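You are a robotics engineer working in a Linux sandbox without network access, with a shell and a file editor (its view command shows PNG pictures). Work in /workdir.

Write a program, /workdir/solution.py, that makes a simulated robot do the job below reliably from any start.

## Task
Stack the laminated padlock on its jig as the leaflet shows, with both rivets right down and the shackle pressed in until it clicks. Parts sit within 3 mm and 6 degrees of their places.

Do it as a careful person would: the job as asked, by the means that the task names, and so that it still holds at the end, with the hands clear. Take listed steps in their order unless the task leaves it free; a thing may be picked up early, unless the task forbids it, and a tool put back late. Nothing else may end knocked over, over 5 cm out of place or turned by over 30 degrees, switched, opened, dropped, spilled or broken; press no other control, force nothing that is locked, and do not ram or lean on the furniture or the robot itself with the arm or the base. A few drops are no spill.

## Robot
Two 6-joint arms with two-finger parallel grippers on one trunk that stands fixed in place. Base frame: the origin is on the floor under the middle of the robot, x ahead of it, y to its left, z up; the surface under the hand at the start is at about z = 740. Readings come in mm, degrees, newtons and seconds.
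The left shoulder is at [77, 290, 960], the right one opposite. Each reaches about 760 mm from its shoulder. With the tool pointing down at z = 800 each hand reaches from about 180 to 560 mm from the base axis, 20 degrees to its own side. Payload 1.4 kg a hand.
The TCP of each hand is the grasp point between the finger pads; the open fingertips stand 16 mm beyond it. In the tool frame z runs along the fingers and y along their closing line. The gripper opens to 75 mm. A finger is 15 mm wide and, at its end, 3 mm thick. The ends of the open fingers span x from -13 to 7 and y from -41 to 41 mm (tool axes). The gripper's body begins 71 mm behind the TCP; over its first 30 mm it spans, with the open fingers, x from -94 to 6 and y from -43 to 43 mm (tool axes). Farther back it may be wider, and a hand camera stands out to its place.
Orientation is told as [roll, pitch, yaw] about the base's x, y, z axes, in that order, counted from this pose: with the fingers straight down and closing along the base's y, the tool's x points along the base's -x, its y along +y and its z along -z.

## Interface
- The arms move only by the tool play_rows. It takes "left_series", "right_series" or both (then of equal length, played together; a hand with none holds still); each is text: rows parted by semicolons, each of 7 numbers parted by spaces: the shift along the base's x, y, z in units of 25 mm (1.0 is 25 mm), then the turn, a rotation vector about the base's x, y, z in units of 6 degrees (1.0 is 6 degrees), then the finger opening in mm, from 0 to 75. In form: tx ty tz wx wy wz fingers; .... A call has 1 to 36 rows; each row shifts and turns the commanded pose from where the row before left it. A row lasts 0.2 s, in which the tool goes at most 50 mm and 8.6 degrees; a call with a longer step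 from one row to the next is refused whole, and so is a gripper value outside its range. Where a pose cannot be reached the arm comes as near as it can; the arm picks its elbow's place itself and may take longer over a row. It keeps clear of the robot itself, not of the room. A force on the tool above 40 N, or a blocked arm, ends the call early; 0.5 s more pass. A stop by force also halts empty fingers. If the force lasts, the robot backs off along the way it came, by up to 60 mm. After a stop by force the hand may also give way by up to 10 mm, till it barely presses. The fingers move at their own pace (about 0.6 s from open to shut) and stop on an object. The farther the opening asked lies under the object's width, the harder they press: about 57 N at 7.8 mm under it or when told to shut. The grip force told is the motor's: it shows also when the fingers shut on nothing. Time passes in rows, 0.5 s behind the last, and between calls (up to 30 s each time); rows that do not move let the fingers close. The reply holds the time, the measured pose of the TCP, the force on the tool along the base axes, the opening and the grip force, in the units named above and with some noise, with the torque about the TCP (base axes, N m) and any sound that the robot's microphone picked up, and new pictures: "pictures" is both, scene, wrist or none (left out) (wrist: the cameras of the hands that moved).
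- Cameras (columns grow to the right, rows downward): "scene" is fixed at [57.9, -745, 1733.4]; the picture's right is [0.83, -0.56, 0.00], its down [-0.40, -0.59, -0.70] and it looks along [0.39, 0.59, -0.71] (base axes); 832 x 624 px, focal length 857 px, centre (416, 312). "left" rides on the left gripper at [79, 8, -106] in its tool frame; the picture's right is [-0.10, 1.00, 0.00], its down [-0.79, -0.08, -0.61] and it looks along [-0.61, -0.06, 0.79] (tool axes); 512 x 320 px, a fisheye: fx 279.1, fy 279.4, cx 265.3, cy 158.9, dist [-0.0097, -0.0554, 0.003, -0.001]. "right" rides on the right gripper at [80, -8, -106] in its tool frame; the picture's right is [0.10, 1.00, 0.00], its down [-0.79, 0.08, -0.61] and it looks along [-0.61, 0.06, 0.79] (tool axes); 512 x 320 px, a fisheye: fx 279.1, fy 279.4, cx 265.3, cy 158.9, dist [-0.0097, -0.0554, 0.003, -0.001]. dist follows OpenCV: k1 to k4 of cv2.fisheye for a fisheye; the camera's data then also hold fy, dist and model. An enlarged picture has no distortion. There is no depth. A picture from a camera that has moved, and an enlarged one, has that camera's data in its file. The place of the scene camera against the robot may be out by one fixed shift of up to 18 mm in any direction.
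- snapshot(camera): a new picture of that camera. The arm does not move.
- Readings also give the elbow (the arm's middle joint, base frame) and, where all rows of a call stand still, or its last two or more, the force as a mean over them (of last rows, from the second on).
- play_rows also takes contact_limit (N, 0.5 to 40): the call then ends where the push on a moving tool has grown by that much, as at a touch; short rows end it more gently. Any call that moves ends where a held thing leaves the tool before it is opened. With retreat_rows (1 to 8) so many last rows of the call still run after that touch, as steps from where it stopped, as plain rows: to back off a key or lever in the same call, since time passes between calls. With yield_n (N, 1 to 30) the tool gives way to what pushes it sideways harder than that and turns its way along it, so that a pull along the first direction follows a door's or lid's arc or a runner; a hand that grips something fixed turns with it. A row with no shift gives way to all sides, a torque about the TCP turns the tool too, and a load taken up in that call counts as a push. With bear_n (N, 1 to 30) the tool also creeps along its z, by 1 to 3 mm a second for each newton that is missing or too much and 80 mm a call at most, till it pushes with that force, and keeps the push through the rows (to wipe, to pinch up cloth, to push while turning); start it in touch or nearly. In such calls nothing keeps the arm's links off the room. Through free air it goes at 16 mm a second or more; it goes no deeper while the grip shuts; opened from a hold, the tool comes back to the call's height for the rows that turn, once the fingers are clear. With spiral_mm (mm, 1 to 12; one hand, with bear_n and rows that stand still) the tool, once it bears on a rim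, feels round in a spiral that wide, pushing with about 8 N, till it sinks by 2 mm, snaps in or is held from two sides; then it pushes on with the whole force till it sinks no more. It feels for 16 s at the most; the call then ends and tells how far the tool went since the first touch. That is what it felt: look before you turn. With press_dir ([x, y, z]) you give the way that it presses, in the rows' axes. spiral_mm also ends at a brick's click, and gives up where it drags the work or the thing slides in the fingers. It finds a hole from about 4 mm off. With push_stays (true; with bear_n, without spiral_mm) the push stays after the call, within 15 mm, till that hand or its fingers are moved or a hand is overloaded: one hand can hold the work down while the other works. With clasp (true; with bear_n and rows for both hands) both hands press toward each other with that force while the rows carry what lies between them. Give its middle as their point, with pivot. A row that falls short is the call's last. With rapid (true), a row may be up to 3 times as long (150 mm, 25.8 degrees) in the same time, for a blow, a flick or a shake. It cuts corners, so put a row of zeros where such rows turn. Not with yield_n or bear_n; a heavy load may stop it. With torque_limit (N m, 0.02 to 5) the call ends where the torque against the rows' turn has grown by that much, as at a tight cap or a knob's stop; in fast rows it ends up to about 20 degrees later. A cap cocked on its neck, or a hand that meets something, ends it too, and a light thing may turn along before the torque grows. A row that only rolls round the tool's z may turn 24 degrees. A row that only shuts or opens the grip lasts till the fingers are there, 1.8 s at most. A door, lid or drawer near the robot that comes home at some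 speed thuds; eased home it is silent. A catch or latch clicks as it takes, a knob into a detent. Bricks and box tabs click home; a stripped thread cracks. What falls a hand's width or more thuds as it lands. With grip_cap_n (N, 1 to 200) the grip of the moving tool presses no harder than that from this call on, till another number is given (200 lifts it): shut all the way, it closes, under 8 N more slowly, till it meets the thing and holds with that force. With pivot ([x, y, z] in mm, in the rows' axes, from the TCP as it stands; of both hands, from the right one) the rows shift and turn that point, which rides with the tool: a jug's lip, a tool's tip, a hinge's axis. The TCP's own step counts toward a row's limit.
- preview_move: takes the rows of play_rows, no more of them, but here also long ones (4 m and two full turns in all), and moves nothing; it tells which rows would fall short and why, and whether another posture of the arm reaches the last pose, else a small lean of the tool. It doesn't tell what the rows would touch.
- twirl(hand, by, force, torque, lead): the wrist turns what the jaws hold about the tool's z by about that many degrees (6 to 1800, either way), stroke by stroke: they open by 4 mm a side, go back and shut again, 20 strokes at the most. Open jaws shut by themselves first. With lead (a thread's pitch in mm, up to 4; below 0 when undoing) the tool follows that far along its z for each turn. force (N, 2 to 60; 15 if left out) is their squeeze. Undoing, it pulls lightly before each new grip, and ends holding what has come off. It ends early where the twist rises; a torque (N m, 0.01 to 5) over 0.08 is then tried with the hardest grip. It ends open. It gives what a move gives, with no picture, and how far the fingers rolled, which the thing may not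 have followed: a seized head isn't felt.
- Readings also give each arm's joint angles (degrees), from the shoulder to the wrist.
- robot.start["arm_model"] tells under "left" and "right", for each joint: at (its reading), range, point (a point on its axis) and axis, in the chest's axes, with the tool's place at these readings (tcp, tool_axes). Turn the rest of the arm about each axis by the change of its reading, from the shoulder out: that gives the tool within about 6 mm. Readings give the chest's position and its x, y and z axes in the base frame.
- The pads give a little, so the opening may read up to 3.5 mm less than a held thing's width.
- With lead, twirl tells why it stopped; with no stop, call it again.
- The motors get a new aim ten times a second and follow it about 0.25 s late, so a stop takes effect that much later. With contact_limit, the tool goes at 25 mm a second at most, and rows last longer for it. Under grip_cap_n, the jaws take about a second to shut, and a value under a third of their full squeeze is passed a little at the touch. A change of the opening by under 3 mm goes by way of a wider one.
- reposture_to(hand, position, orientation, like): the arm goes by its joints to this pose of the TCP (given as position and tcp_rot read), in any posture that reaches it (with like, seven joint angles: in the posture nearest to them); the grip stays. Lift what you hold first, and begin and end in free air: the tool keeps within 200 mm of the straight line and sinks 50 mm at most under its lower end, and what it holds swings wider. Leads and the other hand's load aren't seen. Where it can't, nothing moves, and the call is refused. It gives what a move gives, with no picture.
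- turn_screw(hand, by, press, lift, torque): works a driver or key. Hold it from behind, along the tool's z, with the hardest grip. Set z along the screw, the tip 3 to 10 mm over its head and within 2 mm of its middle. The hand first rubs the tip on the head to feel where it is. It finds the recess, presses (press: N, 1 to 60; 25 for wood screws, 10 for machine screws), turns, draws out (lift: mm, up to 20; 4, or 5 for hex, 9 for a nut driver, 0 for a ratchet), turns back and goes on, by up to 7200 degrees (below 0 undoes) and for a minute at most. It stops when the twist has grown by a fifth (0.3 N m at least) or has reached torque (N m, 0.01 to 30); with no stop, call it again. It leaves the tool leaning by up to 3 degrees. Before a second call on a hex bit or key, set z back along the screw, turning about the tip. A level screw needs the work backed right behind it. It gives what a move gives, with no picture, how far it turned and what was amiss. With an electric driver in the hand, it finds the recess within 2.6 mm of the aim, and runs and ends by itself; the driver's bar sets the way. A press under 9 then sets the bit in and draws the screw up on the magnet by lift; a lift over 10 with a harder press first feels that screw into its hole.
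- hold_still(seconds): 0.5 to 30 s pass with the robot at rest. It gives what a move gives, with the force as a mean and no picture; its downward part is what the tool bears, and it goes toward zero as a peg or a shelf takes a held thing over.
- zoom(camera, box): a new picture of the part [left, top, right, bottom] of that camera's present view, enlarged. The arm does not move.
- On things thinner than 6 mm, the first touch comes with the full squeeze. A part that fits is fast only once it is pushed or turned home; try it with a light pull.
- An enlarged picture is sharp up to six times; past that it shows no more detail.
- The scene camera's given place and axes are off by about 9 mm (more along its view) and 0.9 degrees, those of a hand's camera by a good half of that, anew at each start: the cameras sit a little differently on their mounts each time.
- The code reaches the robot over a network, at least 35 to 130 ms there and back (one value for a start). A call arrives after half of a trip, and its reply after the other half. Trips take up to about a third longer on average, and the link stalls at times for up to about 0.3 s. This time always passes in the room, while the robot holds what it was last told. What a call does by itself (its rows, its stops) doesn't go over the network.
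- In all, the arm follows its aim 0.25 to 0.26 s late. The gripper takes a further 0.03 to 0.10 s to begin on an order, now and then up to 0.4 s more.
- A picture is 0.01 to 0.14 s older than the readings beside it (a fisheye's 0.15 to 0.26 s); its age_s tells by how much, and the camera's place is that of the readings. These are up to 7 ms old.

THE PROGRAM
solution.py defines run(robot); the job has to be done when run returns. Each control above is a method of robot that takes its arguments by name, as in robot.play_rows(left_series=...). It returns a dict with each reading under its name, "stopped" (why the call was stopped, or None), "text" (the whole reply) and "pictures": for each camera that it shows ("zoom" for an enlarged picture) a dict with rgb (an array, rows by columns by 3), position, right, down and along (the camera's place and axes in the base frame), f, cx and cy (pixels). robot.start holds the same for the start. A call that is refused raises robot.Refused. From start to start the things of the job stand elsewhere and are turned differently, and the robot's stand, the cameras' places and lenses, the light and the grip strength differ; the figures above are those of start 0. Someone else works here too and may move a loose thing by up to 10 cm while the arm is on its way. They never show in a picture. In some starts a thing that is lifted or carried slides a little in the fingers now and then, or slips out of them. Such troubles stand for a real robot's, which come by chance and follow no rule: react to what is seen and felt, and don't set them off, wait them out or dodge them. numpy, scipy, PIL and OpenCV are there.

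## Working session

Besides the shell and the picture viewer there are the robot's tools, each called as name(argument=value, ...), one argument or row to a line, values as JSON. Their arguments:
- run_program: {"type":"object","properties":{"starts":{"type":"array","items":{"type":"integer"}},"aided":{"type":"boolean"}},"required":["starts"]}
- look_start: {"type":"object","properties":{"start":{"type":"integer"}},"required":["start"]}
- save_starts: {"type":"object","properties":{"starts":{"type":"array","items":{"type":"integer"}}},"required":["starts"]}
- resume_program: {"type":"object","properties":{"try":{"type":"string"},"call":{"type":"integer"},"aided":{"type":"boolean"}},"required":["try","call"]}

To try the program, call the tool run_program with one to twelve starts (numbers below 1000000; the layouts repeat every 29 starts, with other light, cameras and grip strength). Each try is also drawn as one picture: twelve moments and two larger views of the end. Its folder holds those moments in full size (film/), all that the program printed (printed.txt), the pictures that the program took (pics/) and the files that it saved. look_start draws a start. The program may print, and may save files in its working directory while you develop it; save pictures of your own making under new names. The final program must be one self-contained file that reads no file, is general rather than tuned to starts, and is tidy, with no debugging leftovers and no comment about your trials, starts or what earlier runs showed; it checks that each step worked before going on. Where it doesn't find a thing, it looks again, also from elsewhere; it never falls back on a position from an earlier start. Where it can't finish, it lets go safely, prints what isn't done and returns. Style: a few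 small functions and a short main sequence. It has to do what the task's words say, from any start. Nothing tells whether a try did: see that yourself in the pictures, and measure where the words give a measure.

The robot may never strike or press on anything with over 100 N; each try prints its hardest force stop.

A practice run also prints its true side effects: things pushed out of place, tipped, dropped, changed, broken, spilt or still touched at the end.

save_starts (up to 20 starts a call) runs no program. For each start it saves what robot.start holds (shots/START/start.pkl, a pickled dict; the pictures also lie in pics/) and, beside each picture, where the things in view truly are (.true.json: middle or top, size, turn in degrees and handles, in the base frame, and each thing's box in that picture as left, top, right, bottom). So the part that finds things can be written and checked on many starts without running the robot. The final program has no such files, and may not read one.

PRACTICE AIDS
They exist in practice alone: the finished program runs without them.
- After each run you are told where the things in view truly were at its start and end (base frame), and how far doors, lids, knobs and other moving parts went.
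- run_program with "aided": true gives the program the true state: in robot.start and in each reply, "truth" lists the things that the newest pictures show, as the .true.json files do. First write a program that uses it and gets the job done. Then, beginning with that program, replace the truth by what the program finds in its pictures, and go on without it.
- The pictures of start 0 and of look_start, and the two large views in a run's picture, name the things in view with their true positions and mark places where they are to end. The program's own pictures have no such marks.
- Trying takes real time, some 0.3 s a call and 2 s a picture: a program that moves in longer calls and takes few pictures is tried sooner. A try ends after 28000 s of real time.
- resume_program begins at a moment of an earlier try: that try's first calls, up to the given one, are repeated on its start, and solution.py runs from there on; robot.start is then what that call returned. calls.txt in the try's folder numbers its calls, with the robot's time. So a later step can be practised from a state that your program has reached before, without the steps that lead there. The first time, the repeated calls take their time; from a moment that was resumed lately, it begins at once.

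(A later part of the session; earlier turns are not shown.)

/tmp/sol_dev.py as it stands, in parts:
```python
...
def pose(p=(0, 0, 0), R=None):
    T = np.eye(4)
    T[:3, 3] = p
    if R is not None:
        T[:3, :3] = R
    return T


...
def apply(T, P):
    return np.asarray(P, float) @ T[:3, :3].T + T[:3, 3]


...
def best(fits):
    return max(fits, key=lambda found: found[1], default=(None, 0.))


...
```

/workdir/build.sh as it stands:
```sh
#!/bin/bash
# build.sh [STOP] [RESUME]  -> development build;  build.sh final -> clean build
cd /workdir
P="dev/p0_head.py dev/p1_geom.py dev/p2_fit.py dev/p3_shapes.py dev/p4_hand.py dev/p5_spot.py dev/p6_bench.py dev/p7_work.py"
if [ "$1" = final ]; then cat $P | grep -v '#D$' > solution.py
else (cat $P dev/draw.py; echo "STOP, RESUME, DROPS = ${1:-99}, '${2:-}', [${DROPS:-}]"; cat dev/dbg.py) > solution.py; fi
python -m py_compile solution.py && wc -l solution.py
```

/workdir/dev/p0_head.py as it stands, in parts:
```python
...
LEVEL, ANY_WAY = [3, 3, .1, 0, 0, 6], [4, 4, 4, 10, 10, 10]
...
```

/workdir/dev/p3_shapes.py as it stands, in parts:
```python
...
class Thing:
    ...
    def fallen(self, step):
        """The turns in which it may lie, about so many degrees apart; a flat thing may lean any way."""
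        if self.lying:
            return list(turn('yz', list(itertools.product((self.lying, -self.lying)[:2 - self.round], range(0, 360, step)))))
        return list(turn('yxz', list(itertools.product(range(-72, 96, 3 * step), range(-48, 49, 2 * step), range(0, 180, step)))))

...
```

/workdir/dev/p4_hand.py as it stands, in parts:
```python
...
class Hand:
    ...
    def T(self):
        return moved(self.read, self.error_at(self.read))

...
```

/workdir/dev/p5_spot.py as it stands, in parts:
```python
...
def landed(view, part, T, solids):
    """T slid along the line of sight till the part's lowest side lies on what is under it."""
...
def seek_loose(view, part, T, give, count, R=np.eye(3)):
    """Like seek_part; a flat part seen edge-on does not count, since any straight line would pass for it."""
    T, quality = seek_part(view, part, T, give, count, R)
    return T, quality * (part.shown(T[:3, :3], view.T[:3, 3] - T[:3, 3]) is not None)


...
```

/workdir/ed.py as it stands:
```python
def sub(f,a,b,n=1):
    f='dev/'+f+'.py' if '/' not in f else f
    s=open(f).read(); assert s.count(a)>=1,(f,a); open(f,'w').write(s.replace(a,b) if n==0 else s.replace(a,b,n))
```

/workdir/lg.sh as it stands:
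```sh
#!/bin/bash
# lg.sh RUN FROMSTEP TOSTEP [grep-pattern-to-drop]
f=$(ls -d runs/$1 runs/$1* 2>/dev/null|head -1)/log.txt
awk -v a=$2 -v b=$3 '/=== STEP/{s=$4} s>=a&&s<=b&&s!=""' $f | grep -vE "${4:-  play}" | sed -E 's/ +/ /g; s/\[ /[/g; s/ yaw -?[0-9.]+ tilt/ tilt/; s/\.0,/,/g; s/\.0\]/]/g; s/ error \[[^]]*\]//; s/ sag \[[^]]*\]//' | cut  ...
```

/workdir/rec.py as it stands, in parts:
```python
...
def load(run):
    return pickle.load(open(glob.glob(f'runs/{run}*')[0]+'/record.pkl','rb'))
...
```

View /workdir/pics/m.png

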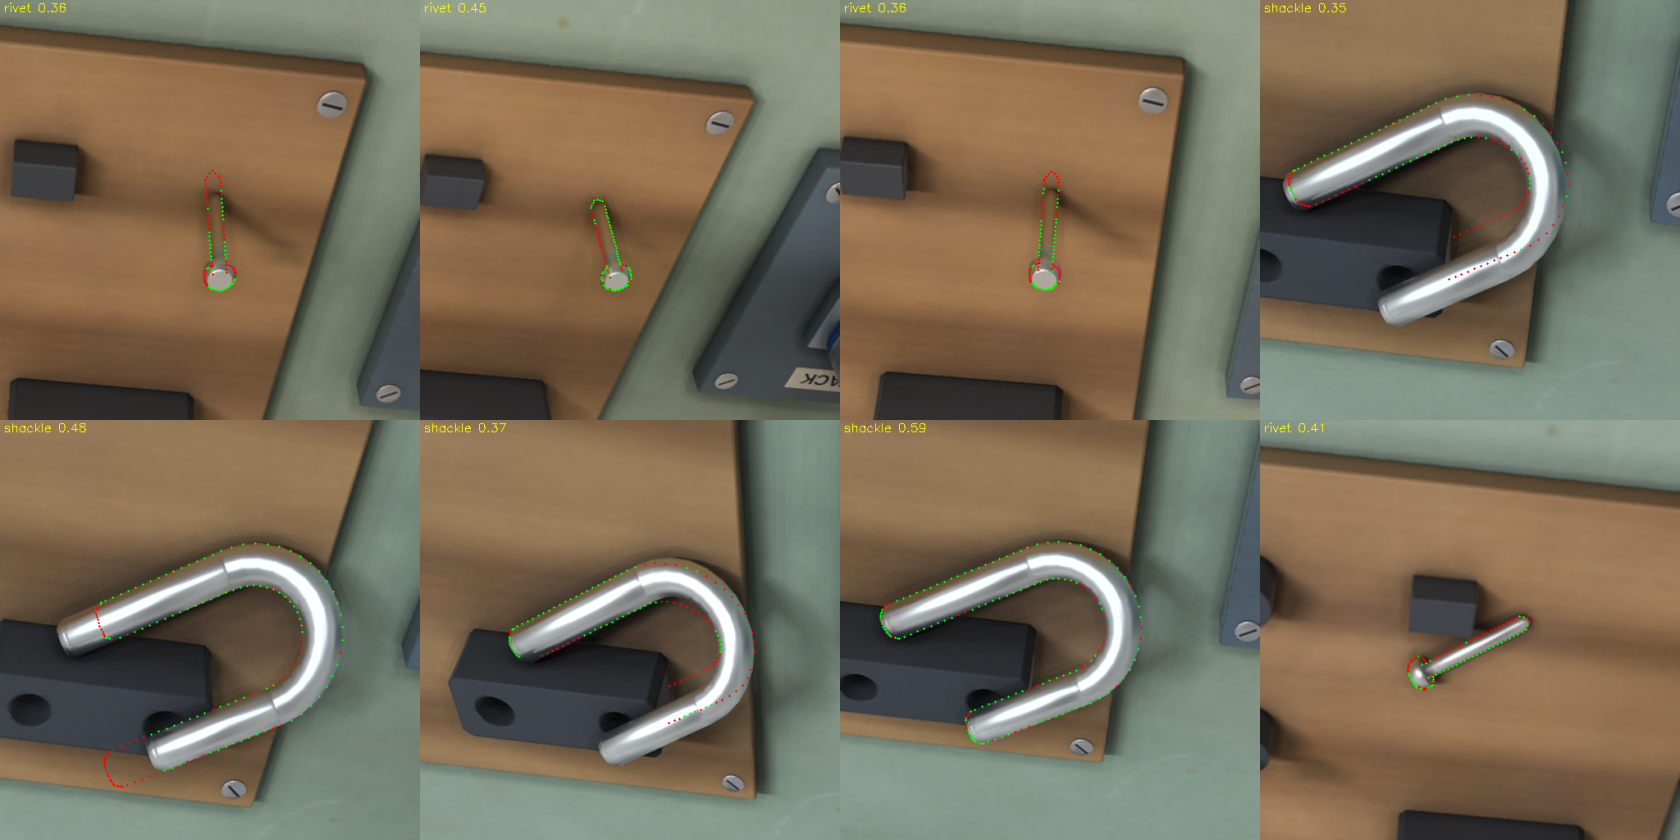

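```bash
cd /workdir && export OMP_NUM_THREADS=1 && python - <<'E'
from ed import sub
sub('p5_spot','''    """The pose of a loose part near T; a squat one may stand or lie any way. It counts as tilted only if that fits clearly better."""
    turns = [R @ T[:3, :3].T for R in [np.eye(3), *part.fallen(20)]] if part.squat else [np.eye(3)]
    plain = free = best(seek_loose(view, part, T, LEVEL, 2, R) for R in turns)
    for spin in (0, 180, 0):
''','''    """The pose of a loose part near T; a round one may stand or lie any way. It counts as tilted only if that fits clearly better."""
    others = [pose(apply(T, part.middle), R) @ pose(-part.middle) for R in [np.eye(3), *part.fallen(20)] if part.round]
    plain = free = best(seek_loose(view, part, start, LEVEL, 2) for start in [T, *[landed(view, part, U, solids) for U in others]])
    for spin in (0, 0, 180):
''')
sub('p5_spot',"        turns = [np.eye(3), *part.fallen(6)]\n","")
sub('p5_spot',"reach / 3, turns)[:3","reach / 3, part.fallen(6))[:3")
E
python t25.py 030s8:153,158,163 030s14:209,214,219,224 030s31:148
```

```text
030_start8 153 rivet True 20s ['0.07', '0.54', '0.54', '0.25'] [ 481. -157.  765.] tilt 0 true [482.0, -162.0, 765.0] 0
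030_start8 158 rivet True 19s ['0.04', '0.51', '0.28', '0.35'] [ 481. -157.  765.] tilt 0 true [482.0, -162.0, 765.0] 0
030_start8 163 rivet True 20s ['0.05', '0.59', '0.21', '0.59'] [ 481. -157.  765.] tilt 0 true [482.0, -162.0, 765.0] 0
030_start14 209 shackle False 15s ['0.07', '0.35', '0.27', '0.21'] [511. -75. 864.] tilt 3 true [543.0, -158.0, 764.0] 98
030_start14 214 shackle True 14s ['0.07', '0.57', '0.23', '0.19'] [ 531. -159.  767.] tilt 80 true [543.0, -158.0, 764.0] 98
030_start14 219 shackle False 14s ['0.06', '0.26', '0.37', '0.27'] [511. -75. 864.] tilt 3 true [543.0, -158.0, 764.0] 98
030_start14 224 shackle True 14s ['0.04', '0.59', '0.27', '0.41'] [ 533. -159.  764.] tilt 80 true [543.0, -158.0, 764.0] 98
030_start31 148 rivet False 17s ['0.05', '0.41', '0.43', '0.26'] [ 470. -180.  839.] tilt 1 true [490.0, -198.0, 751.0] 86
```

```bash
cd /workdir && DROPS=3,4,5,6,7,8 ./build.sh 8
```

```text
1455 solution.py
```

run_program(
  starts=[3,5,7,9,11,13],
  aided=true,
)

```text
start 3: the program ran to its end; ended at 674 s after 545 calls; force stops 0; side effects: none; picture: runs/031_start3/film.png
truly, at the start (base frame, mm): keyhole plate middle [462.0, 70.0, 760.0], turned -90.0 degrees; core plate middle [462.0, 166.0, 760.0], turned -90.0 degrees; core plate middle [590.0, 70.0, 760.0], turned -90.0 degrees; core plate middle [523.0, 172.0, 760.0], turned -91.0 degrees; latch plate middle [590.0, 172.0, 760.0], turned -89.0 degrees; shackle plate middle [526.0, 70.0, 760.0], turned -90.0 degrees; lock cylinder middle [495.0, -168.0, 758.0], turned -80.0 degrees; locking bar middle [497.0, -213.0, 750.0], turned -100.0 degrees; rivet middle [476.0, -255.0, 765.0], turned -90.0 degrees; rivet middle [524.0, -255.0, 765.0],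 turned -90.0 degrees; shackle middle [562.0, -184.0, 780.0], turned -90.0 degrees; lock case middle [458.0, -384.0, 761.0], turned -86.0 degrees; dead bolt middle [536.0, -374.0, 757.0], turned -90.0 degrees; bolt keep middle [536.0, -458.0, 758.0], turned -90.0 degrees; cover plate middle [608.0, -384.0, 759.0], turned -90.0 degrees
truly, at the end (base frame, mm): keyhole plate middle [506.0, -47.0, 758.0], turned -90.0 degrees; core plate middle [506.0, -47.0, 763.0], turned -90.0 degrees; core plate middle [506.0, -47.0, 773.0], turned -90.0 degrees; core plate middle [506.0, -47.0, 768.0], turned -90.0 degrees; latch plate middle [506.0, -47.0, 778.0], turned -89.0 degrees; shackle plate middle [506.0, -47.0, 783.0], turned -90.0 degrees; lock cylinder middle [506.0, -47.0, 771.0], turned -73.0 degrees; locking bar middle [507.0, -48.0, 778.0], turned -91.0 degrees; rivet middle [476.0, -255.0, 765.0], turned -90.0 degrees; rivet middle [524.0, -255.0, 765.0], turned -90.0 degrees; shackle middle [562.0, -184.0, 780.0], turned -90.0 degrees; lock case middle [458.0, -384.0, 761.0], turned -86.0 degrees; padlock leaflet middle [767.0, 25.0, 873.0], turned -85.0 degrees; dead bolt middle [536.0, -374.0, 757.0], turned -90.0 degrees; bolt keep middle [536.0, -458.0, 758.0], turned -90.0 degrees; cover plate middle [608.0, -384.0, 759.0], turned -90.0 degrees
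Trying again: dropped on purpose.
Trying again: dropped on purpose.
Trying again: dropped on purpose.
Trying again: dropped on purpose.
Trying again: dropped on purpose.
Trying again: the shackle plate is not seen where it was.
Trying again: dropped on purpose.

start 5: the program ran to its end; ended at 775 s after 579 calls; force stops 0; side effects: none; picture: runs/031_start5/film.png
truly, at the start (base frame, mm): keyhole plate middle [462.0, 70.0, 760.0], turned -90.0 degrees; core plate middle [461.0, 156.0, 760.0], turned -87.0 degrees; core plate middle [590.0, 70.0, 760.0], turned -90.0 degrees; core plate middle [526.0, 166.0, 760.0], turned -90.0 degrees; latch plate middle [590.0, 166.0, 760.0], turned -90.0 degrees; shackle plate middle [528.0, 66.0, 760.0], turned -94.0 degrees; lock cylinder middle [488.0, -161.0, 758.0], turned -97.0 degrees; locking bar middle [513.0, -203.0, 750.0], turned -61.0 degrees; rivet middle [476.0, -255.0, 765.0], turned -90.0 degrees; rivet middle [524.0, -255.0, 765.0], turned -90.0 degrees; shackle middle [562.0, -184.0, 780.0], turned -90.0 degrees; lock case middle [458.0, -384.0, 761.0], turned -86.0 degrees; dead bolt middle [536.0, -374.0, 757.0], turned -90.0 degrees
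truly, at the end (base frame, mm): keyhole plate middle [506.0, -47.0, 758.0], turned -90.0 degrees; core plate middle [505.0, -47.0, 763.0], turned -90.0 degrees; core plate middle [506.0, -48.0, 773.0], turned -90.0 degrees; core plate middle [505.0, -47.0, 768.0], turned 90.0 degrees; latch plate middle [506.0, -48.0, 778.0], turned -90.0 degrees; shackle plate middle [506.0, -47.0, 783.0], turned 90.0 degrees; rivet middle [476.0, -255.0, 765.0], turned -90.0 degrees; rivet middle [524.0, -255.0, 765.0], turned -90.0 degrees; shackle middle [562.0, -184.0, 780.0], turned -90.0 degrees; lock case middle [458.0, -384.0, 761.0], turned -86.0 degrees; dead bolt middle [536.0, -374.0, 757.0], turned -90.0 degrees; bolt keep middle [536.0, -458.0, 758.0], turned -90.0 degrees; padlock leaflet middle [830.0, -58.0, 873.0], turned -91.0 degrees; cover plate middle [608.0, -384.0, 759.0], turned -90.0 degrees
Trying again: dropped on purpose.
Trying again: dropped on purpose.
Trying again: dropped on purpose.
Trying again: dropped on purpose.
Trying again: the core plate is not seen where it was.
Trying again: dropped on purpose.
Trying again: the shackle plate is not seen where it was.
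Trying again: dropped on purpose.
Trying again: the left arm fell short.

start 7: the program ran to its end; ended at 708 s after 536 calls; force stops 0; side effects: none; picture: runs/031_start7/film.png
truly, at the start (base frame, mm): keyhole plate middle [462.0, 81.0, 760.0], turned -94.0 degrees; core plate middle [462.0, 166.0, 760.0], turned -90.0 degrees; core plate middle [587.0, 79.0, 760.0], turned -90.0 degrees; core plate middle [523.0, 165.0, 760.0], turned -90.0 degrees; latch plate middle [590.0, 166.0, 760.0], turned -90.0 degrees; shackle plate middle [526.0, 70.0, 760.0], turned -90.0 degrees; lock cylinder middle [517.0, -212.0, 758.0], turned -68.0 degrees; locking bar middle [564.0, -245.0, 750.0], turned -125.0 degrees; rivet middle [476.0, -255.0, 765.0], turned -90.0 degrees; rivet middle [524.0, -255.0, 765.0], turned -90.0 degrees; shackle middle [562.0, -184.0, 780.0], turned -90.0 degrees; lock case middle [458.0, -384.0, 761.0], turned -86.0 degrees; dead bolt middle [536.0, -374.0, 757.0], turned -90.0 degrees
truly, at the end (base frame, mm): keyhole plate middle [506.0, -47.0, 758.0], turned -90.0 degrees; core plate middle [506.0, -47.0, 768.0], turned -90.0 degrees; core plate middle [506.0, -47.0, 763.0], turned -90.0 degrees; core plate middle [506.0, -48.0, 773.0], turned -91.0 degrees; latch plate middle [506.0, -47.0, 778.0], turned -90.0 degrees; shackle plate middle [506.0, -47.0, 783.0], turned -90.0 degrees; lock cylinder middle [506.0, -47.0, 771.0], turned -68.0 degrees; rivet middle [476.0, -255.0, 765.0], turned -90.0 degrees; rivet middle [524.0, -255.0, 765.0], turned -90.0 degrees; shackle middle [562.0, -184.0, 780.0], turned -90.0 degrees; lock case middle [458.0, -384.0, 761.0], turned -86.0 degrees; dead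 bolt middle [536.0, -374.0, 757.0], turned -90.0 degrees; padlock leaflet middle [789.0, 20.0, 873.0], turned -82.0 degrees; bolt keep middle [536.0, -458.0, 758.0], turned -90.0 degrees; cover plate middle [608.0, -384.0, 759.0], turned -90.0 degrees
Trying again: dropped on purpose.
Trying again: dropped on purpose.
Trying again: dropped on purpose.
Trying again: dropped on purpose.
Trying again: dropped on purpose.
Trying again: the shackle plate is not seen where it was.
Trying again: dropped on purpose.

start 9: the program ran to its end; ended at 1034 s after 688 calls; force stops 0; side effects: none; picture: runs/031_start9/film.png
truly, at the start (base frame, mm): keyhole plate middle [463.0, 64.0, 760.0], turned -87.0 degrees; core plate middle [462.0, 166.0, 760.0], turned -90.0 degrees; core plate middle [589.0, 65.0, 760.0], turned -84.0 degrees; core plate middle [526.0, 166.0, 760.0], turned -90.0 degrees; latch plate middle [589.0, 149.0, 760.0], turned -89.0 degrees; shackle plate middle [526.0, 70.0, 760.0], turned -90.0 degrees; lock cylinder middle [520.0, -188.0, 758.0], turned -98.0 degrees; locking bar middle [481.0, -188.0, 755.0], turned -88.0 degrees; rivet middle [476.0, -255.0, 765.0], turned -90.0 degrees; rivet middle [524.0, -255.0, 765.0], turned -90.0 degrees; shackle middle [562.0, -184.0, 780.0], turned -90.0 degrees; lock case middle [458.0, -384.0, 761.0], turned -86.0 degrees; dead bolt middle [536.0, -374.0, 757.0], turned -90.0 degrees
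truly, at the end (base frame, mm): keyhole plate middle [506.0, -48.0, 758.0], turned 90.0 degrees; core plate middle [506.0, -47.0, 763.0], turned -90.0 degrees; core plate middle [506.0, -47.0, 773.0], turned -90.0 degrees; core plate middle [506.0, -47.0, 768.0], turned -90.0 degrees; latch plate middle [505.0, -47.0, 778.0], turned -90.0 degrees; shackle plate middle [506.0, -47.0, 783.0], turned -90.0 degrees; locking bar middle [506.0, -47.0, 778.0], turned -91.0 degrees; rivet middle [476.0, -255.0, 765.0], turned -90.0 degrees; rivet middle [524.0, -255.0, 765.0], turned -90.0 degrees; shackle middle [562.0, -184.0, 780.0], turned -90.0 degrees; padlock leaflet middle [777.0, -20.0, 873.0], turned -102.0 degrees; lock case middle [458.0, -384.0, 761.0], turned -86.0 degrees; dead bolt middle [536.0, -374.0, 757.0], turned -90.0 degrees; cover plate middle [608.0, -384.0, 759.0], turned -90.0 degrees; bolt keep middle [536.0, -458.0, 758.0], turned -90.0 degrees
Trying again: dropped on purpose.
Trying again: dropped on purpose.
Trying again: dropped on purpose.
Trying again: dropped on purpose.
Trying again: dropped on purpose.
Trying again: dropped on purpose.

start 11: the program ran to its end; ended at 477 s after 363 calls; force stops 1, the hardest at 47 N; side effects: none; picture: runs/031_start11/film.png
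truly, at the start (base frame, mm): keyhole plate middle [461.0, 61.0, 760.0], turned -93.0 degrees; core plate middle [464.0, 153.0, 760.0], turned -86.0 degrees; core plate middle [590.0, 70.0, 760.0], turned -90.0 degrees; core plate middle [525.0, 162.0, 760.0], turned -87.0 degrees; latch plate middle [587.0, 155.0, 760.0], turned -90.0 degrees; shackle plate middle [526.0, 70.0, 760.0], turned -90.0 degrees; lock cylinder middle [514.0, -159.0, 758.0], turned -91.0 degrees; locking bar middle [521.0, -207.0, 750.0], turned -84.0 degrees; rivet middle [476.0, -255.0, 765.0], turned -90.0 degrees; rivet middle [524.0, -255.0, 765.0], turned -90.0 degrees; shackle middle [562.0, -184.0, 780.0], turned -90.0 degrees; lock case middle [458.0, -384.0, 761.0], turned -86.0 degrees; dead bolt middle [536.0, -374.0, 757.0], turned -90.0 degrees; bolt keep middle [536.0, -458.0, 758.0], turned -90.0 degrees; cover plate middle [608.0, -384.0, 759.0], turned -90.0 degrees
truly, at the end (base frame, mm): keyhole plate middle [496.0, -38.0, 758.0], turned -93.0 degrees; core plate middle [464.0, 153.0, 760.0], turned -86.0 degrees; core plate middle [590.0, 70.0, 760.0], turned -90.0 degrees; core plate middle [525.0, 162.0, 760.0], turned -87.0 degrees; latch plate middle [587.0, 155.0, 760.0], turned -90.0 degrees; shackle plate middle [526.0, 70.0, 760.0], turned -90.0 degrees; lock cylinder middle [514.0, -159.0, 758.0], turned -91.0 degrees; locking bar middle [521.0, -207.0, 750.0], turned -84.0 degrees; rivet middle [476.0, -255.0, 765.0], turned -90.0 degrees; rivet middle [524.0, -255.0, 765.0], turned -90.0 degrees; shackle middle [562.0, -184.0, 780.0], turned -90.0 degrees; lock case middle [458.0, -384.0, 761.0], turned -86.0 degrees; dead bolt middle [536.0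, -374.0, 757.0], turned -90.0 degrees; bolt keep middle [536.0, -458.0, 758.0], turned -90.0 degrees; padlock leaflet middle [803.0, -89.0, 873.0], turned -85.0 degrees; cover plate middle [608.0, -384.0, 759.0], turned -90.0 degrees
Trying again: dropped on purpose.
Trying again: the keyhole plate was not gripped.
Trying again: the keyhole plate was not gripped.
Trying again: the keyhole plate was not gripped.
Trying again: the keyhole plate was not gripped.
Trying again: the keyhole plate was not gripped.
Trying again: the keyhole plate was not gripped.
Trying again: the keyhole plate was not gripped.
Trying again: the keyhole plate was not gripped.
Trying again: the keyhole plate was not gripped.
Trying again: the keyhole plate was not gripped.
Trying again: the keyhole plate was not gripped.
Stopped: the keyhole plate could not be fitted. Not fitted: keyhole plate, core plate, lock cylinder, core plate, core plate, latch plate, locking bar, shackle plate, rivet, rivet, shackle
The left hand stays where it is: stopped in row 7 (left hand): the force on the tool passed its limit at 47 N (the readings are from after the stop); the commanded pose is now the measured one.

start 13: the program ran to its end; ended at 984 s after 620 calls; force stops 0; side effects: none; picture: runs/031_start13/film.png
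truly, at the start (base frame, mm): keyhole plate middle [465.0, 83.0, 760.0], turned -91.0 degrees; core plate middle [462.0, 166.0, 760.0], turned -90.0 degrees; core plate middle [587.0, 72.0, 760.0], turned -89.0 degrees; core plate middle [525.0, 160.0, 760.0], turned -93.0 degrees; latch plate middle [590.0, 166.0, 760.0], turned -90.0 degrees; shackle plate middle [526.0, 70.0, 760.0], turned -90.0 degrees; lock cylinder middle [491.0, -164.0, 758.0], turned -68.0 degrees; locking bar middle [514.0, -217.0, 750.0], turned -93.0 degrees; rivet middle [476.0, -255.0, 765.0], turned -90.0 degrees; rivet middle [524.0, -255.0, 765.0], turned -90.0 degrees; shackle middle [562.0, -184.0, 780.0], turned -90.0 degrees; lock case middle [458.0, -384.0, 761.0], turned -86.0 degrees; dead bolt middle [536.0, -374.0, 757.0], turned -90.0 degrees; cover plate middle [608.0, -384.0, 759.0], turned -90.0 degrees; bolt keep middle [536.0, -458.0, 758.0], turned -90.0 degrees
truly, at the end (base frame, mm): keyhole plate middle [506.0, -47.0, 758.0], turned 90.0 degrees; core plate middle [506.0, -47.0, 773.0], turned -90.0 degrees; core plate middle [506.0, -47.0, 763.0], turned -90.0 degrees; core plate middle [506.0, -47.0, 768.0], turned -90.0 degrees; latch plate middle [506.0, -47.0, 778.0], turned -90.0 degrees; shackle plate middle [525.0, 4.0, 765.0], turned 90.0 degrees; lock cylinder middle [506.0, -47.0, 771.0], turned -74.0 degrees; locking bar middle [506.0, -47.0, 778.0], turned -88.0 degrees; rivet middle [476.0, -255.0, 765.0], turned -90.0 degrees; rivet middle [524.0, -255.0, 765.0], turned -90.0 degrees; shackle middle [562.0, -184.0, 780.0], turned -90.0 degrees; lock case middle [458.0, -384.0, 761.0], turned -86.0 degrees; dead bolt middle [536.0, -374.0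, 757.0], turned -90.0 degrees; bolt keep middle [536.0, -458.0, 758.0], turned -90.0 degrees; cover plate middle [608.0, -384.0, 759.0], turned -90.0 degrees
Trying again: dropped on purpose.
Trying again: dropped on purpose.
Trying again: dropped on purpose.
Trying again: dropped on purpose.
Trying again: dropped on purpose.
Trying again: dropped on purpose.
Trying again: the left arm fell short.
Trying again: the left arm fell short.
Trying again: the left arm fell short.
Trying again: the left arm fell short.
Trying again: the left arm fell short.
Trying again: the left arm cannot reach [428.00   6.00 950.00].
Trying again: the left arm fell short.
Trying again: the left arm fell short.
Trying again: the left arm fell short.
Trying again: the left arm fell short.
Trying again: the left arm fell short.
Stopped: the shackle plate could not be fitted. Not fitted: shackle plate, rivet, rivet, shackle
```

```bash
cd /workdir; D='  play| settle| locate|overlook|sightings|scrutinise| refit| at \[| feed [0-9]*[1-9] '
./lg.sh 031_start11 0 0 "$D" | head -24 | cut -c1-140; echo; ./lg.sh 031_start13 7 7 "$D" | head -30 | cut -c1-140; python - <<'E'
import pickle,numpy as np
R,S=pickle.load(open('runs/031_start13/record.pkl','rb'))
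for i,(n,k,r) in enumerate(R):
    t=r['text']; j=t.find('left hand out')
    if j>0: print(i,len(k['left_series'].split(';')),t[j+58:j+160].replace('\n',' | ') if j>0 else '', r['left_joint angles'],r['left_position'],r['left_tcp_rot'])
E
```

```text
[24] === STEP 0 cpu 37 t 18.8 21.2
[24] plan keyhole plate left direct cost 2.6 own lean 35 tool [35.00 -0.00 -3.30] open 75.0 foot 0.5
[35] gripped 62.8 [-1.17 -0.51 -0.33 0.46 -0.31 -0.27]
[40] SABOTAGE keyhole plate
[40] TROUBLE dropped on purpose
[47] PIC 28 keyhole plate 0.08 [500.76 -42.65 760.63] tilt 0 TRUE [492, -34, 758] tilt 0 z [756, 761]
[48] PIC 29 keyhole plate 0.14 [500.61 -42.24 767.77] tilt 0 TRUE [492, -34, 758] tilt 0 z [756, 761]
[49] PIC 30 keyhole plate 0.16 [501.23 -41.16 778.95] tilt 2 TRUE [492, -34, 758] tilt 0 z [756, 761]
[50] PIC 31 keyhole plate 0.14 [499.84 -42.41 781.04] tilt 1 TRUE [492, -34, 758] tilt 0 z [756, 761]
[51] PIC 32 keyhole plate 0.08 [501.62 -40.95 803.52] tilt 1 TRUE [492, -34, 758] tilt 0 z [756, 761]
[52] PIC 33 keyhole plate 0.73 [488.00 -27.79 757.43] tilt 0 TRUE [492, -34, 758] tilt 0 z [756, 761]
[52] plan keyhole plate left direct cost 20.7 own lean 35 tool [35.00 -0.00 -2.81] open 75.0 foot 0.5
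[76] gripped 66.8 [-1.33 -6.13 -0.36 0.63 -0.82 0.85]
[76] TROUBLE the keyhole plate was not gripped
[83] PIC 40 keyhole plate 0.13 [500.84 -42.30 760.82] tilt 1 TRUE [494, -38, 758] tilt 0 z [756, 761]
[84] PIC 41 keyhole plate 0.12 [500.95 -41.48 768.26] tilt 1 TRUE [494, -38, 758] tilt 0 z [756, 761]
[85] PIC 42 keyhole plate 0.17 [501.61 -40.69 780.37] tilt 5 TRUE [494, -38, 758] tilt 0 z [756, 761]
[86] PIC 43 keyhole plate 0.15 [500.58 -40.18 783.34] tilt 1 TRUE [494, -38, 758] tilt 0 z [756, 761]
[87] PIC 44 keyhole plate 0.09 [501.09 -40.10 798.36] tilt 1 TRUE [494, -38, 758] tilt 0 z [756, 761]
[88] PIC 45 keyhole plate 0.72 [488.41 -32.30 758.38] tilt 0 TRUE [494, -38, 758] tilt 0 z [756, 761]
[88] plan keyhole plate right direct cost 9.5 own lean 25 tool [25.00 0.00 -2.16] open 75.0 foot 0.5
[112] gripped 67.1 [-0.91 -2.00 -0.08 0.15 -0.66 0.38]
[112] TROUBLE the keyhole plate was not gripped
[120] PIC 52 keyhole plate 0.28 [500.05 -41.40 751.44] tilt 1 TRUE [495, -38, 758] tilt 0 z [756, 761]

[508] === STEP 7 cpu 151 t 597.8 630.4
[508] plan shackle plate left direct cost 2.3 own lean 40 tool [40.00 -0.90 -4.36] open 75.0 foot -1.0
[518] gripped 63.1 [-1.13 -0.17 0.12 0.90 -0.90 -0.54]
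[523] SABOTAGE shackle plate
[523] TROUBLE dropped on purpose
[530] PIC 163 shackle plate 0.52 [518.80 8.18 766.56] tilt 47 TRUE [525, 4, 765] tilt 134 z [740, 790]
[531] PIC 164 shackle plate 0.24 [518.89 9.62 770.75] tilt 73 TRUE [525, 4, 765] tilt 134 z [740, 790]
[532] PIC 165 shackle plate 0.23 [449.61 73.96 763.58] tilt 30 TRUE [525, 4, 765] tilt 134 z [740, 790]
[532] plan shackle plate left rough cost 22.5 own lean 12 tool [-35.00 0.57 86.04] open 44.0 foot -0.8
[534] TROUBLE the left arm fell short
[541] PIC 167 shackle plate 0.17 [460.30 81.37 759.10] tilt 28 TRUE [525, 4, 765] tilt 134 z [740, 790]
[542] PIC 168 shackle plate 0.22 [513.57 68.01 760.84] tilt 37 TRUE [525, 4, 765] tilt 134 z [740, 790]
[543] PIC 169 shackle plate 0.21 [505.83 72.87 771.24] tilt 49 TRUE [525, 4, 765] tilt 134 z [740, 790]
[544] PIC 170 shackle plate 0.51 [520.87 7.31 766.60] tilt 47 TRUE [525, 4, 765] tilt 134 z [740, 790]
[545] PIC 171 shackle plate 0.18 [456.03 68.58 770.61] tilt 45 TRUE [525, 4, 765] tilt 134 z [740, 790]
[546] PIC 172 shackle plate 0.24 [595.62 -143.28 761.45] tilt 54 TRUE [525, 4, 765] tilt 134 z [740, 790]
[546] plan shackle plate left rough cost 22.5 own lean 12 tool [-35.00 0.57 85.77] open 44.0 foot -0.8
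[548] TROUBLE the left arm fell short
[555] PIC 174 shackle plate 0.14 [450.13 72.04 760.40] tilt 0 TRUE [525, 4, 765] tilt 134 z [740, 790]
[556] PIC 175 shackle plate 0.62 [520.09 7.95 763.74] tilt 46 TRUE [525, 4, 765] tilt 134 z [740, 790]
[558] plan shackle plate left rough cost 22.4 own lean 16 tool [-30.00 0.57 87.40] open 44.0 foot -1.3
[560] TROUBLE the left arm fell short
[567] PIC 177 shackle plate 0.13 [450.16 71.99 760.39] tilt 0 TRUE [525, 4, 765] tilt 134 z [740, 790]
[568] PIC 178 shackle plate 0.59 [518.14 8.39 766.41] tilt 46 TRUE [525, 4, 765] tilt 134 z [740, 790]
[570] PIC 179 shackle plate 0.25 [439.37 70.33 773.07] tilt 54 TRUE [525, 4, 765] tilt 134 z [740, 790]
[570] plan shackle plate left rough cost 22.3 own lean 16 tool [-30.00 0.57 87.05] open 44.0 foot -1.3
[572] TROUBLE the left arm fell short
[579] PIC 181 shackle plate 0.58 [518.87 8.10 765.65] tilt 46 TRUE [525, 4, 765] tilt 134 z [740, 790]
[580] PIC 182 shackle plate 0.25 [587.23 -144.33 766.71] tilt 59 TRUE [525, 4, 765] tilt 134 z [740, 790]
[581] PIC 183 shackle plate 0.25 [444.47 70.21 771.90] tilt 50 TRUE [525, 4, 765] tilt 134 z [740, 790]
532 30 row 4 (row 4: joint 4 at its end (1 is at the shoulder); short by 4.0 mm and 3.0 degrees) | right_positi [34.1, 51.6, 0.0, 35.1, 87.1, 100.7, 41.7] [443.5, 42.6, 953.5] [3.8, -11.8, 7.8]
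546 30 row 6 (row 6: joint 4 at its end (1 is at the shoulder); short by 6.0 mm and 4.0 degrees) | right_positi [31.3, 52.2, 0.0, 37.0, 87.6, 96.5, 44.1] [442.7, 53.9, 941.1] [2.4, -6.8, 12.9]
558 25 row 4 (row 4: joint 4 at its end (1 is at the shoulder); short by 6.0 mm and 2.0 degrees) | right_positi [41.1, 49.6, 0.0, 42.6, 87.7, 94.9, 51.0] [379.7, -4.7, 938.8] [3.0, -3.9, 9.9]
570 23 row 5 (row 5: joint 4 at its end (1 is at the shoulder); short by 5.0 mm and 2.0 degrees) | right_positi [38.5, 51.3, 0.0, 40.7, 87.8, 93.0, 53.7] [393.7, -0.2, 934.6] [1.6, -2.5, 15.2]
581 30 row 3 (row 3: joint 4 at its end (1 is at the shoulder); short by 4.0 mm and 4.0 degrees) | right_positi [37.9, 56.3, 0.0, 27.3, 87.7, 98.5, 40.3] [436.6, 2.4, 948.2] [0.8, -12.1, 2.9]
590 4 row 2 (row 2: joint 4 at its end (1 is at the shoulder); short by 8.0 mm and 0.0 degrees) | right_positi [35.6, 50.4, 0.0, 35.5, 87.2, 98.0, 39.3] [430.9, 29.4, 960.9] [1.8, -10.5, 4.1]
602 25 row 5 (row 5: joint 4 at its end (1 is at the shoulder); short by 10.0 mm and 5.0 degrees) | right_posit [39.9, 49.0, 0.0, 42.2, 87.8, 93.8, 51.2] [384.1, -1.7, 945.1] [1.6, -3.5, 11.2]
607 4 row 3 (row 3: joint 4 at its end (1 is at the shoulder); short by 4.0 mm and 0.0 degrees) | right_positi [37.5, 44.8, 0.0, 48.5, 87.5, 93.8, 49.7] [381.3, 24.8, 951.4] [3.0, -2.4, 12.1]
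612 4 row 2 (row 2: joint 4 at its end (1 is at the shoulder); short by 5.0 mm and 0.0 degrees) | right_positi [35.0, 41.5, 0.0, 53.0, 86.9, 93.8, 48.1] [382.4, 48.2, 956.8] [3.6, -1.9, 13.0]
617 5 row 3 (row 3: joint 4 at its end (1 is at the shoulder); short by 7.0 mm and 0.0 degrees) | right_positi [32.3, 38.9, 0.0, 56.9, 87.2, 93.9, 45.7] [381.2, 73.7, 960.5] [4.9, -0.7, 13.3]
```

```bash
cd /workdir; ls; wc -l dev/*.py; cat build.sh; cat lg.sh
```

```text
__pycache__
build.sh
cal3.py
cal4.py
calib.py
dev
ed.py
er.py
ev.py
ev2.py
fb.py
fe.py
fs.py
gp.py
hb.py
hs.py
jd.py
jd2.py
jd3.py
jd4.py
kin.py
lg.sh
lib.py
mv.py
old
pics
plot.py
rec.py
replay.py
runs
sc1.py
shots
show.py
sl.py
sl2.py
solution.py
st.py
start0
t1.py
t10.py
t11.py
t12.py
t13.py
t14.py
t15.py
t16.py
t17.py
t18.py
t19.py
t2.py
t20.py
t21.py
t22.py
t23.py
t23b.py
t24.py
t25.py
t3.py
t4.py
t5.py
t6.py
t7.py
t8.py
t9.py
v.py
v2.py
   45 dev/base0.py
   83 dev/dbg.py
   11 dev/draw.py
   22 dev/e1.py
   20 dev/e2.py
   14 dev/e3.py
   30 dev/e4.py
   13 dev/e5.py
   27 dev/e6.py
   45 dev/e7.py
   17 dev/e8.py
   46 dev/e9.py
   30 dev/jbase.py
   43 dev/p0_head.py
  150 dev/p1_geom.py
  177 dev/p2_fit.py
  221 dev/p3_shapes.py
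  177 dev/p4_hand.py
  120 dev/p5_spot.py
  184 dev/p6_bench.py
  288 dev/p7_work.py
 1763 total
#!/bin/bash
# build.sh [STOP] [RESUME]  -> development build;  build.sh final -> clean build
cd /workdir
P="dev/p0_head.py dev/p1_geom.py dev/p2_fit.py dev/p3_shapes.py dev/p4_hand.py dev/p5_spot.py dev/p6_bench.py dev/p7_work.py"
if [ "$1" = final ]; then cat $P | grep -v '#D$' > solution.py
else (cat $P dev/draw.py; echo "STOP, RESUME, DROPS = ${1:-99}, '${2:-}', [${DROPS:-}]"; cat dev/dbg.py) > solution.py; fi
python -m py_compile solution.py && wc -l solution.py
#!/bin/bash
# lg.sh RUN FROMSTEP TOSTEP [grep-pattern-to-drop]
f=$(ls -d runs/$1 runs/$1* 2>/dev/null|head -1)/log.txt
awk -v a=$2 -v b=$3 '/=== STEP/{s=$4} s>=a&&s<=b&&s!=""' $f | grep -vE "${4:-  play}" | sed -E 's/ +/ /g; s/\[ /[/g; s/ yaw -?[0-9.]+ tilt/ tilt/; s/\.0,/,/g; s/\.0\]/]/g; s/ error \[[^]]*\]//; s/ sag \[[^]]*\]//' | cut -c1-170
```

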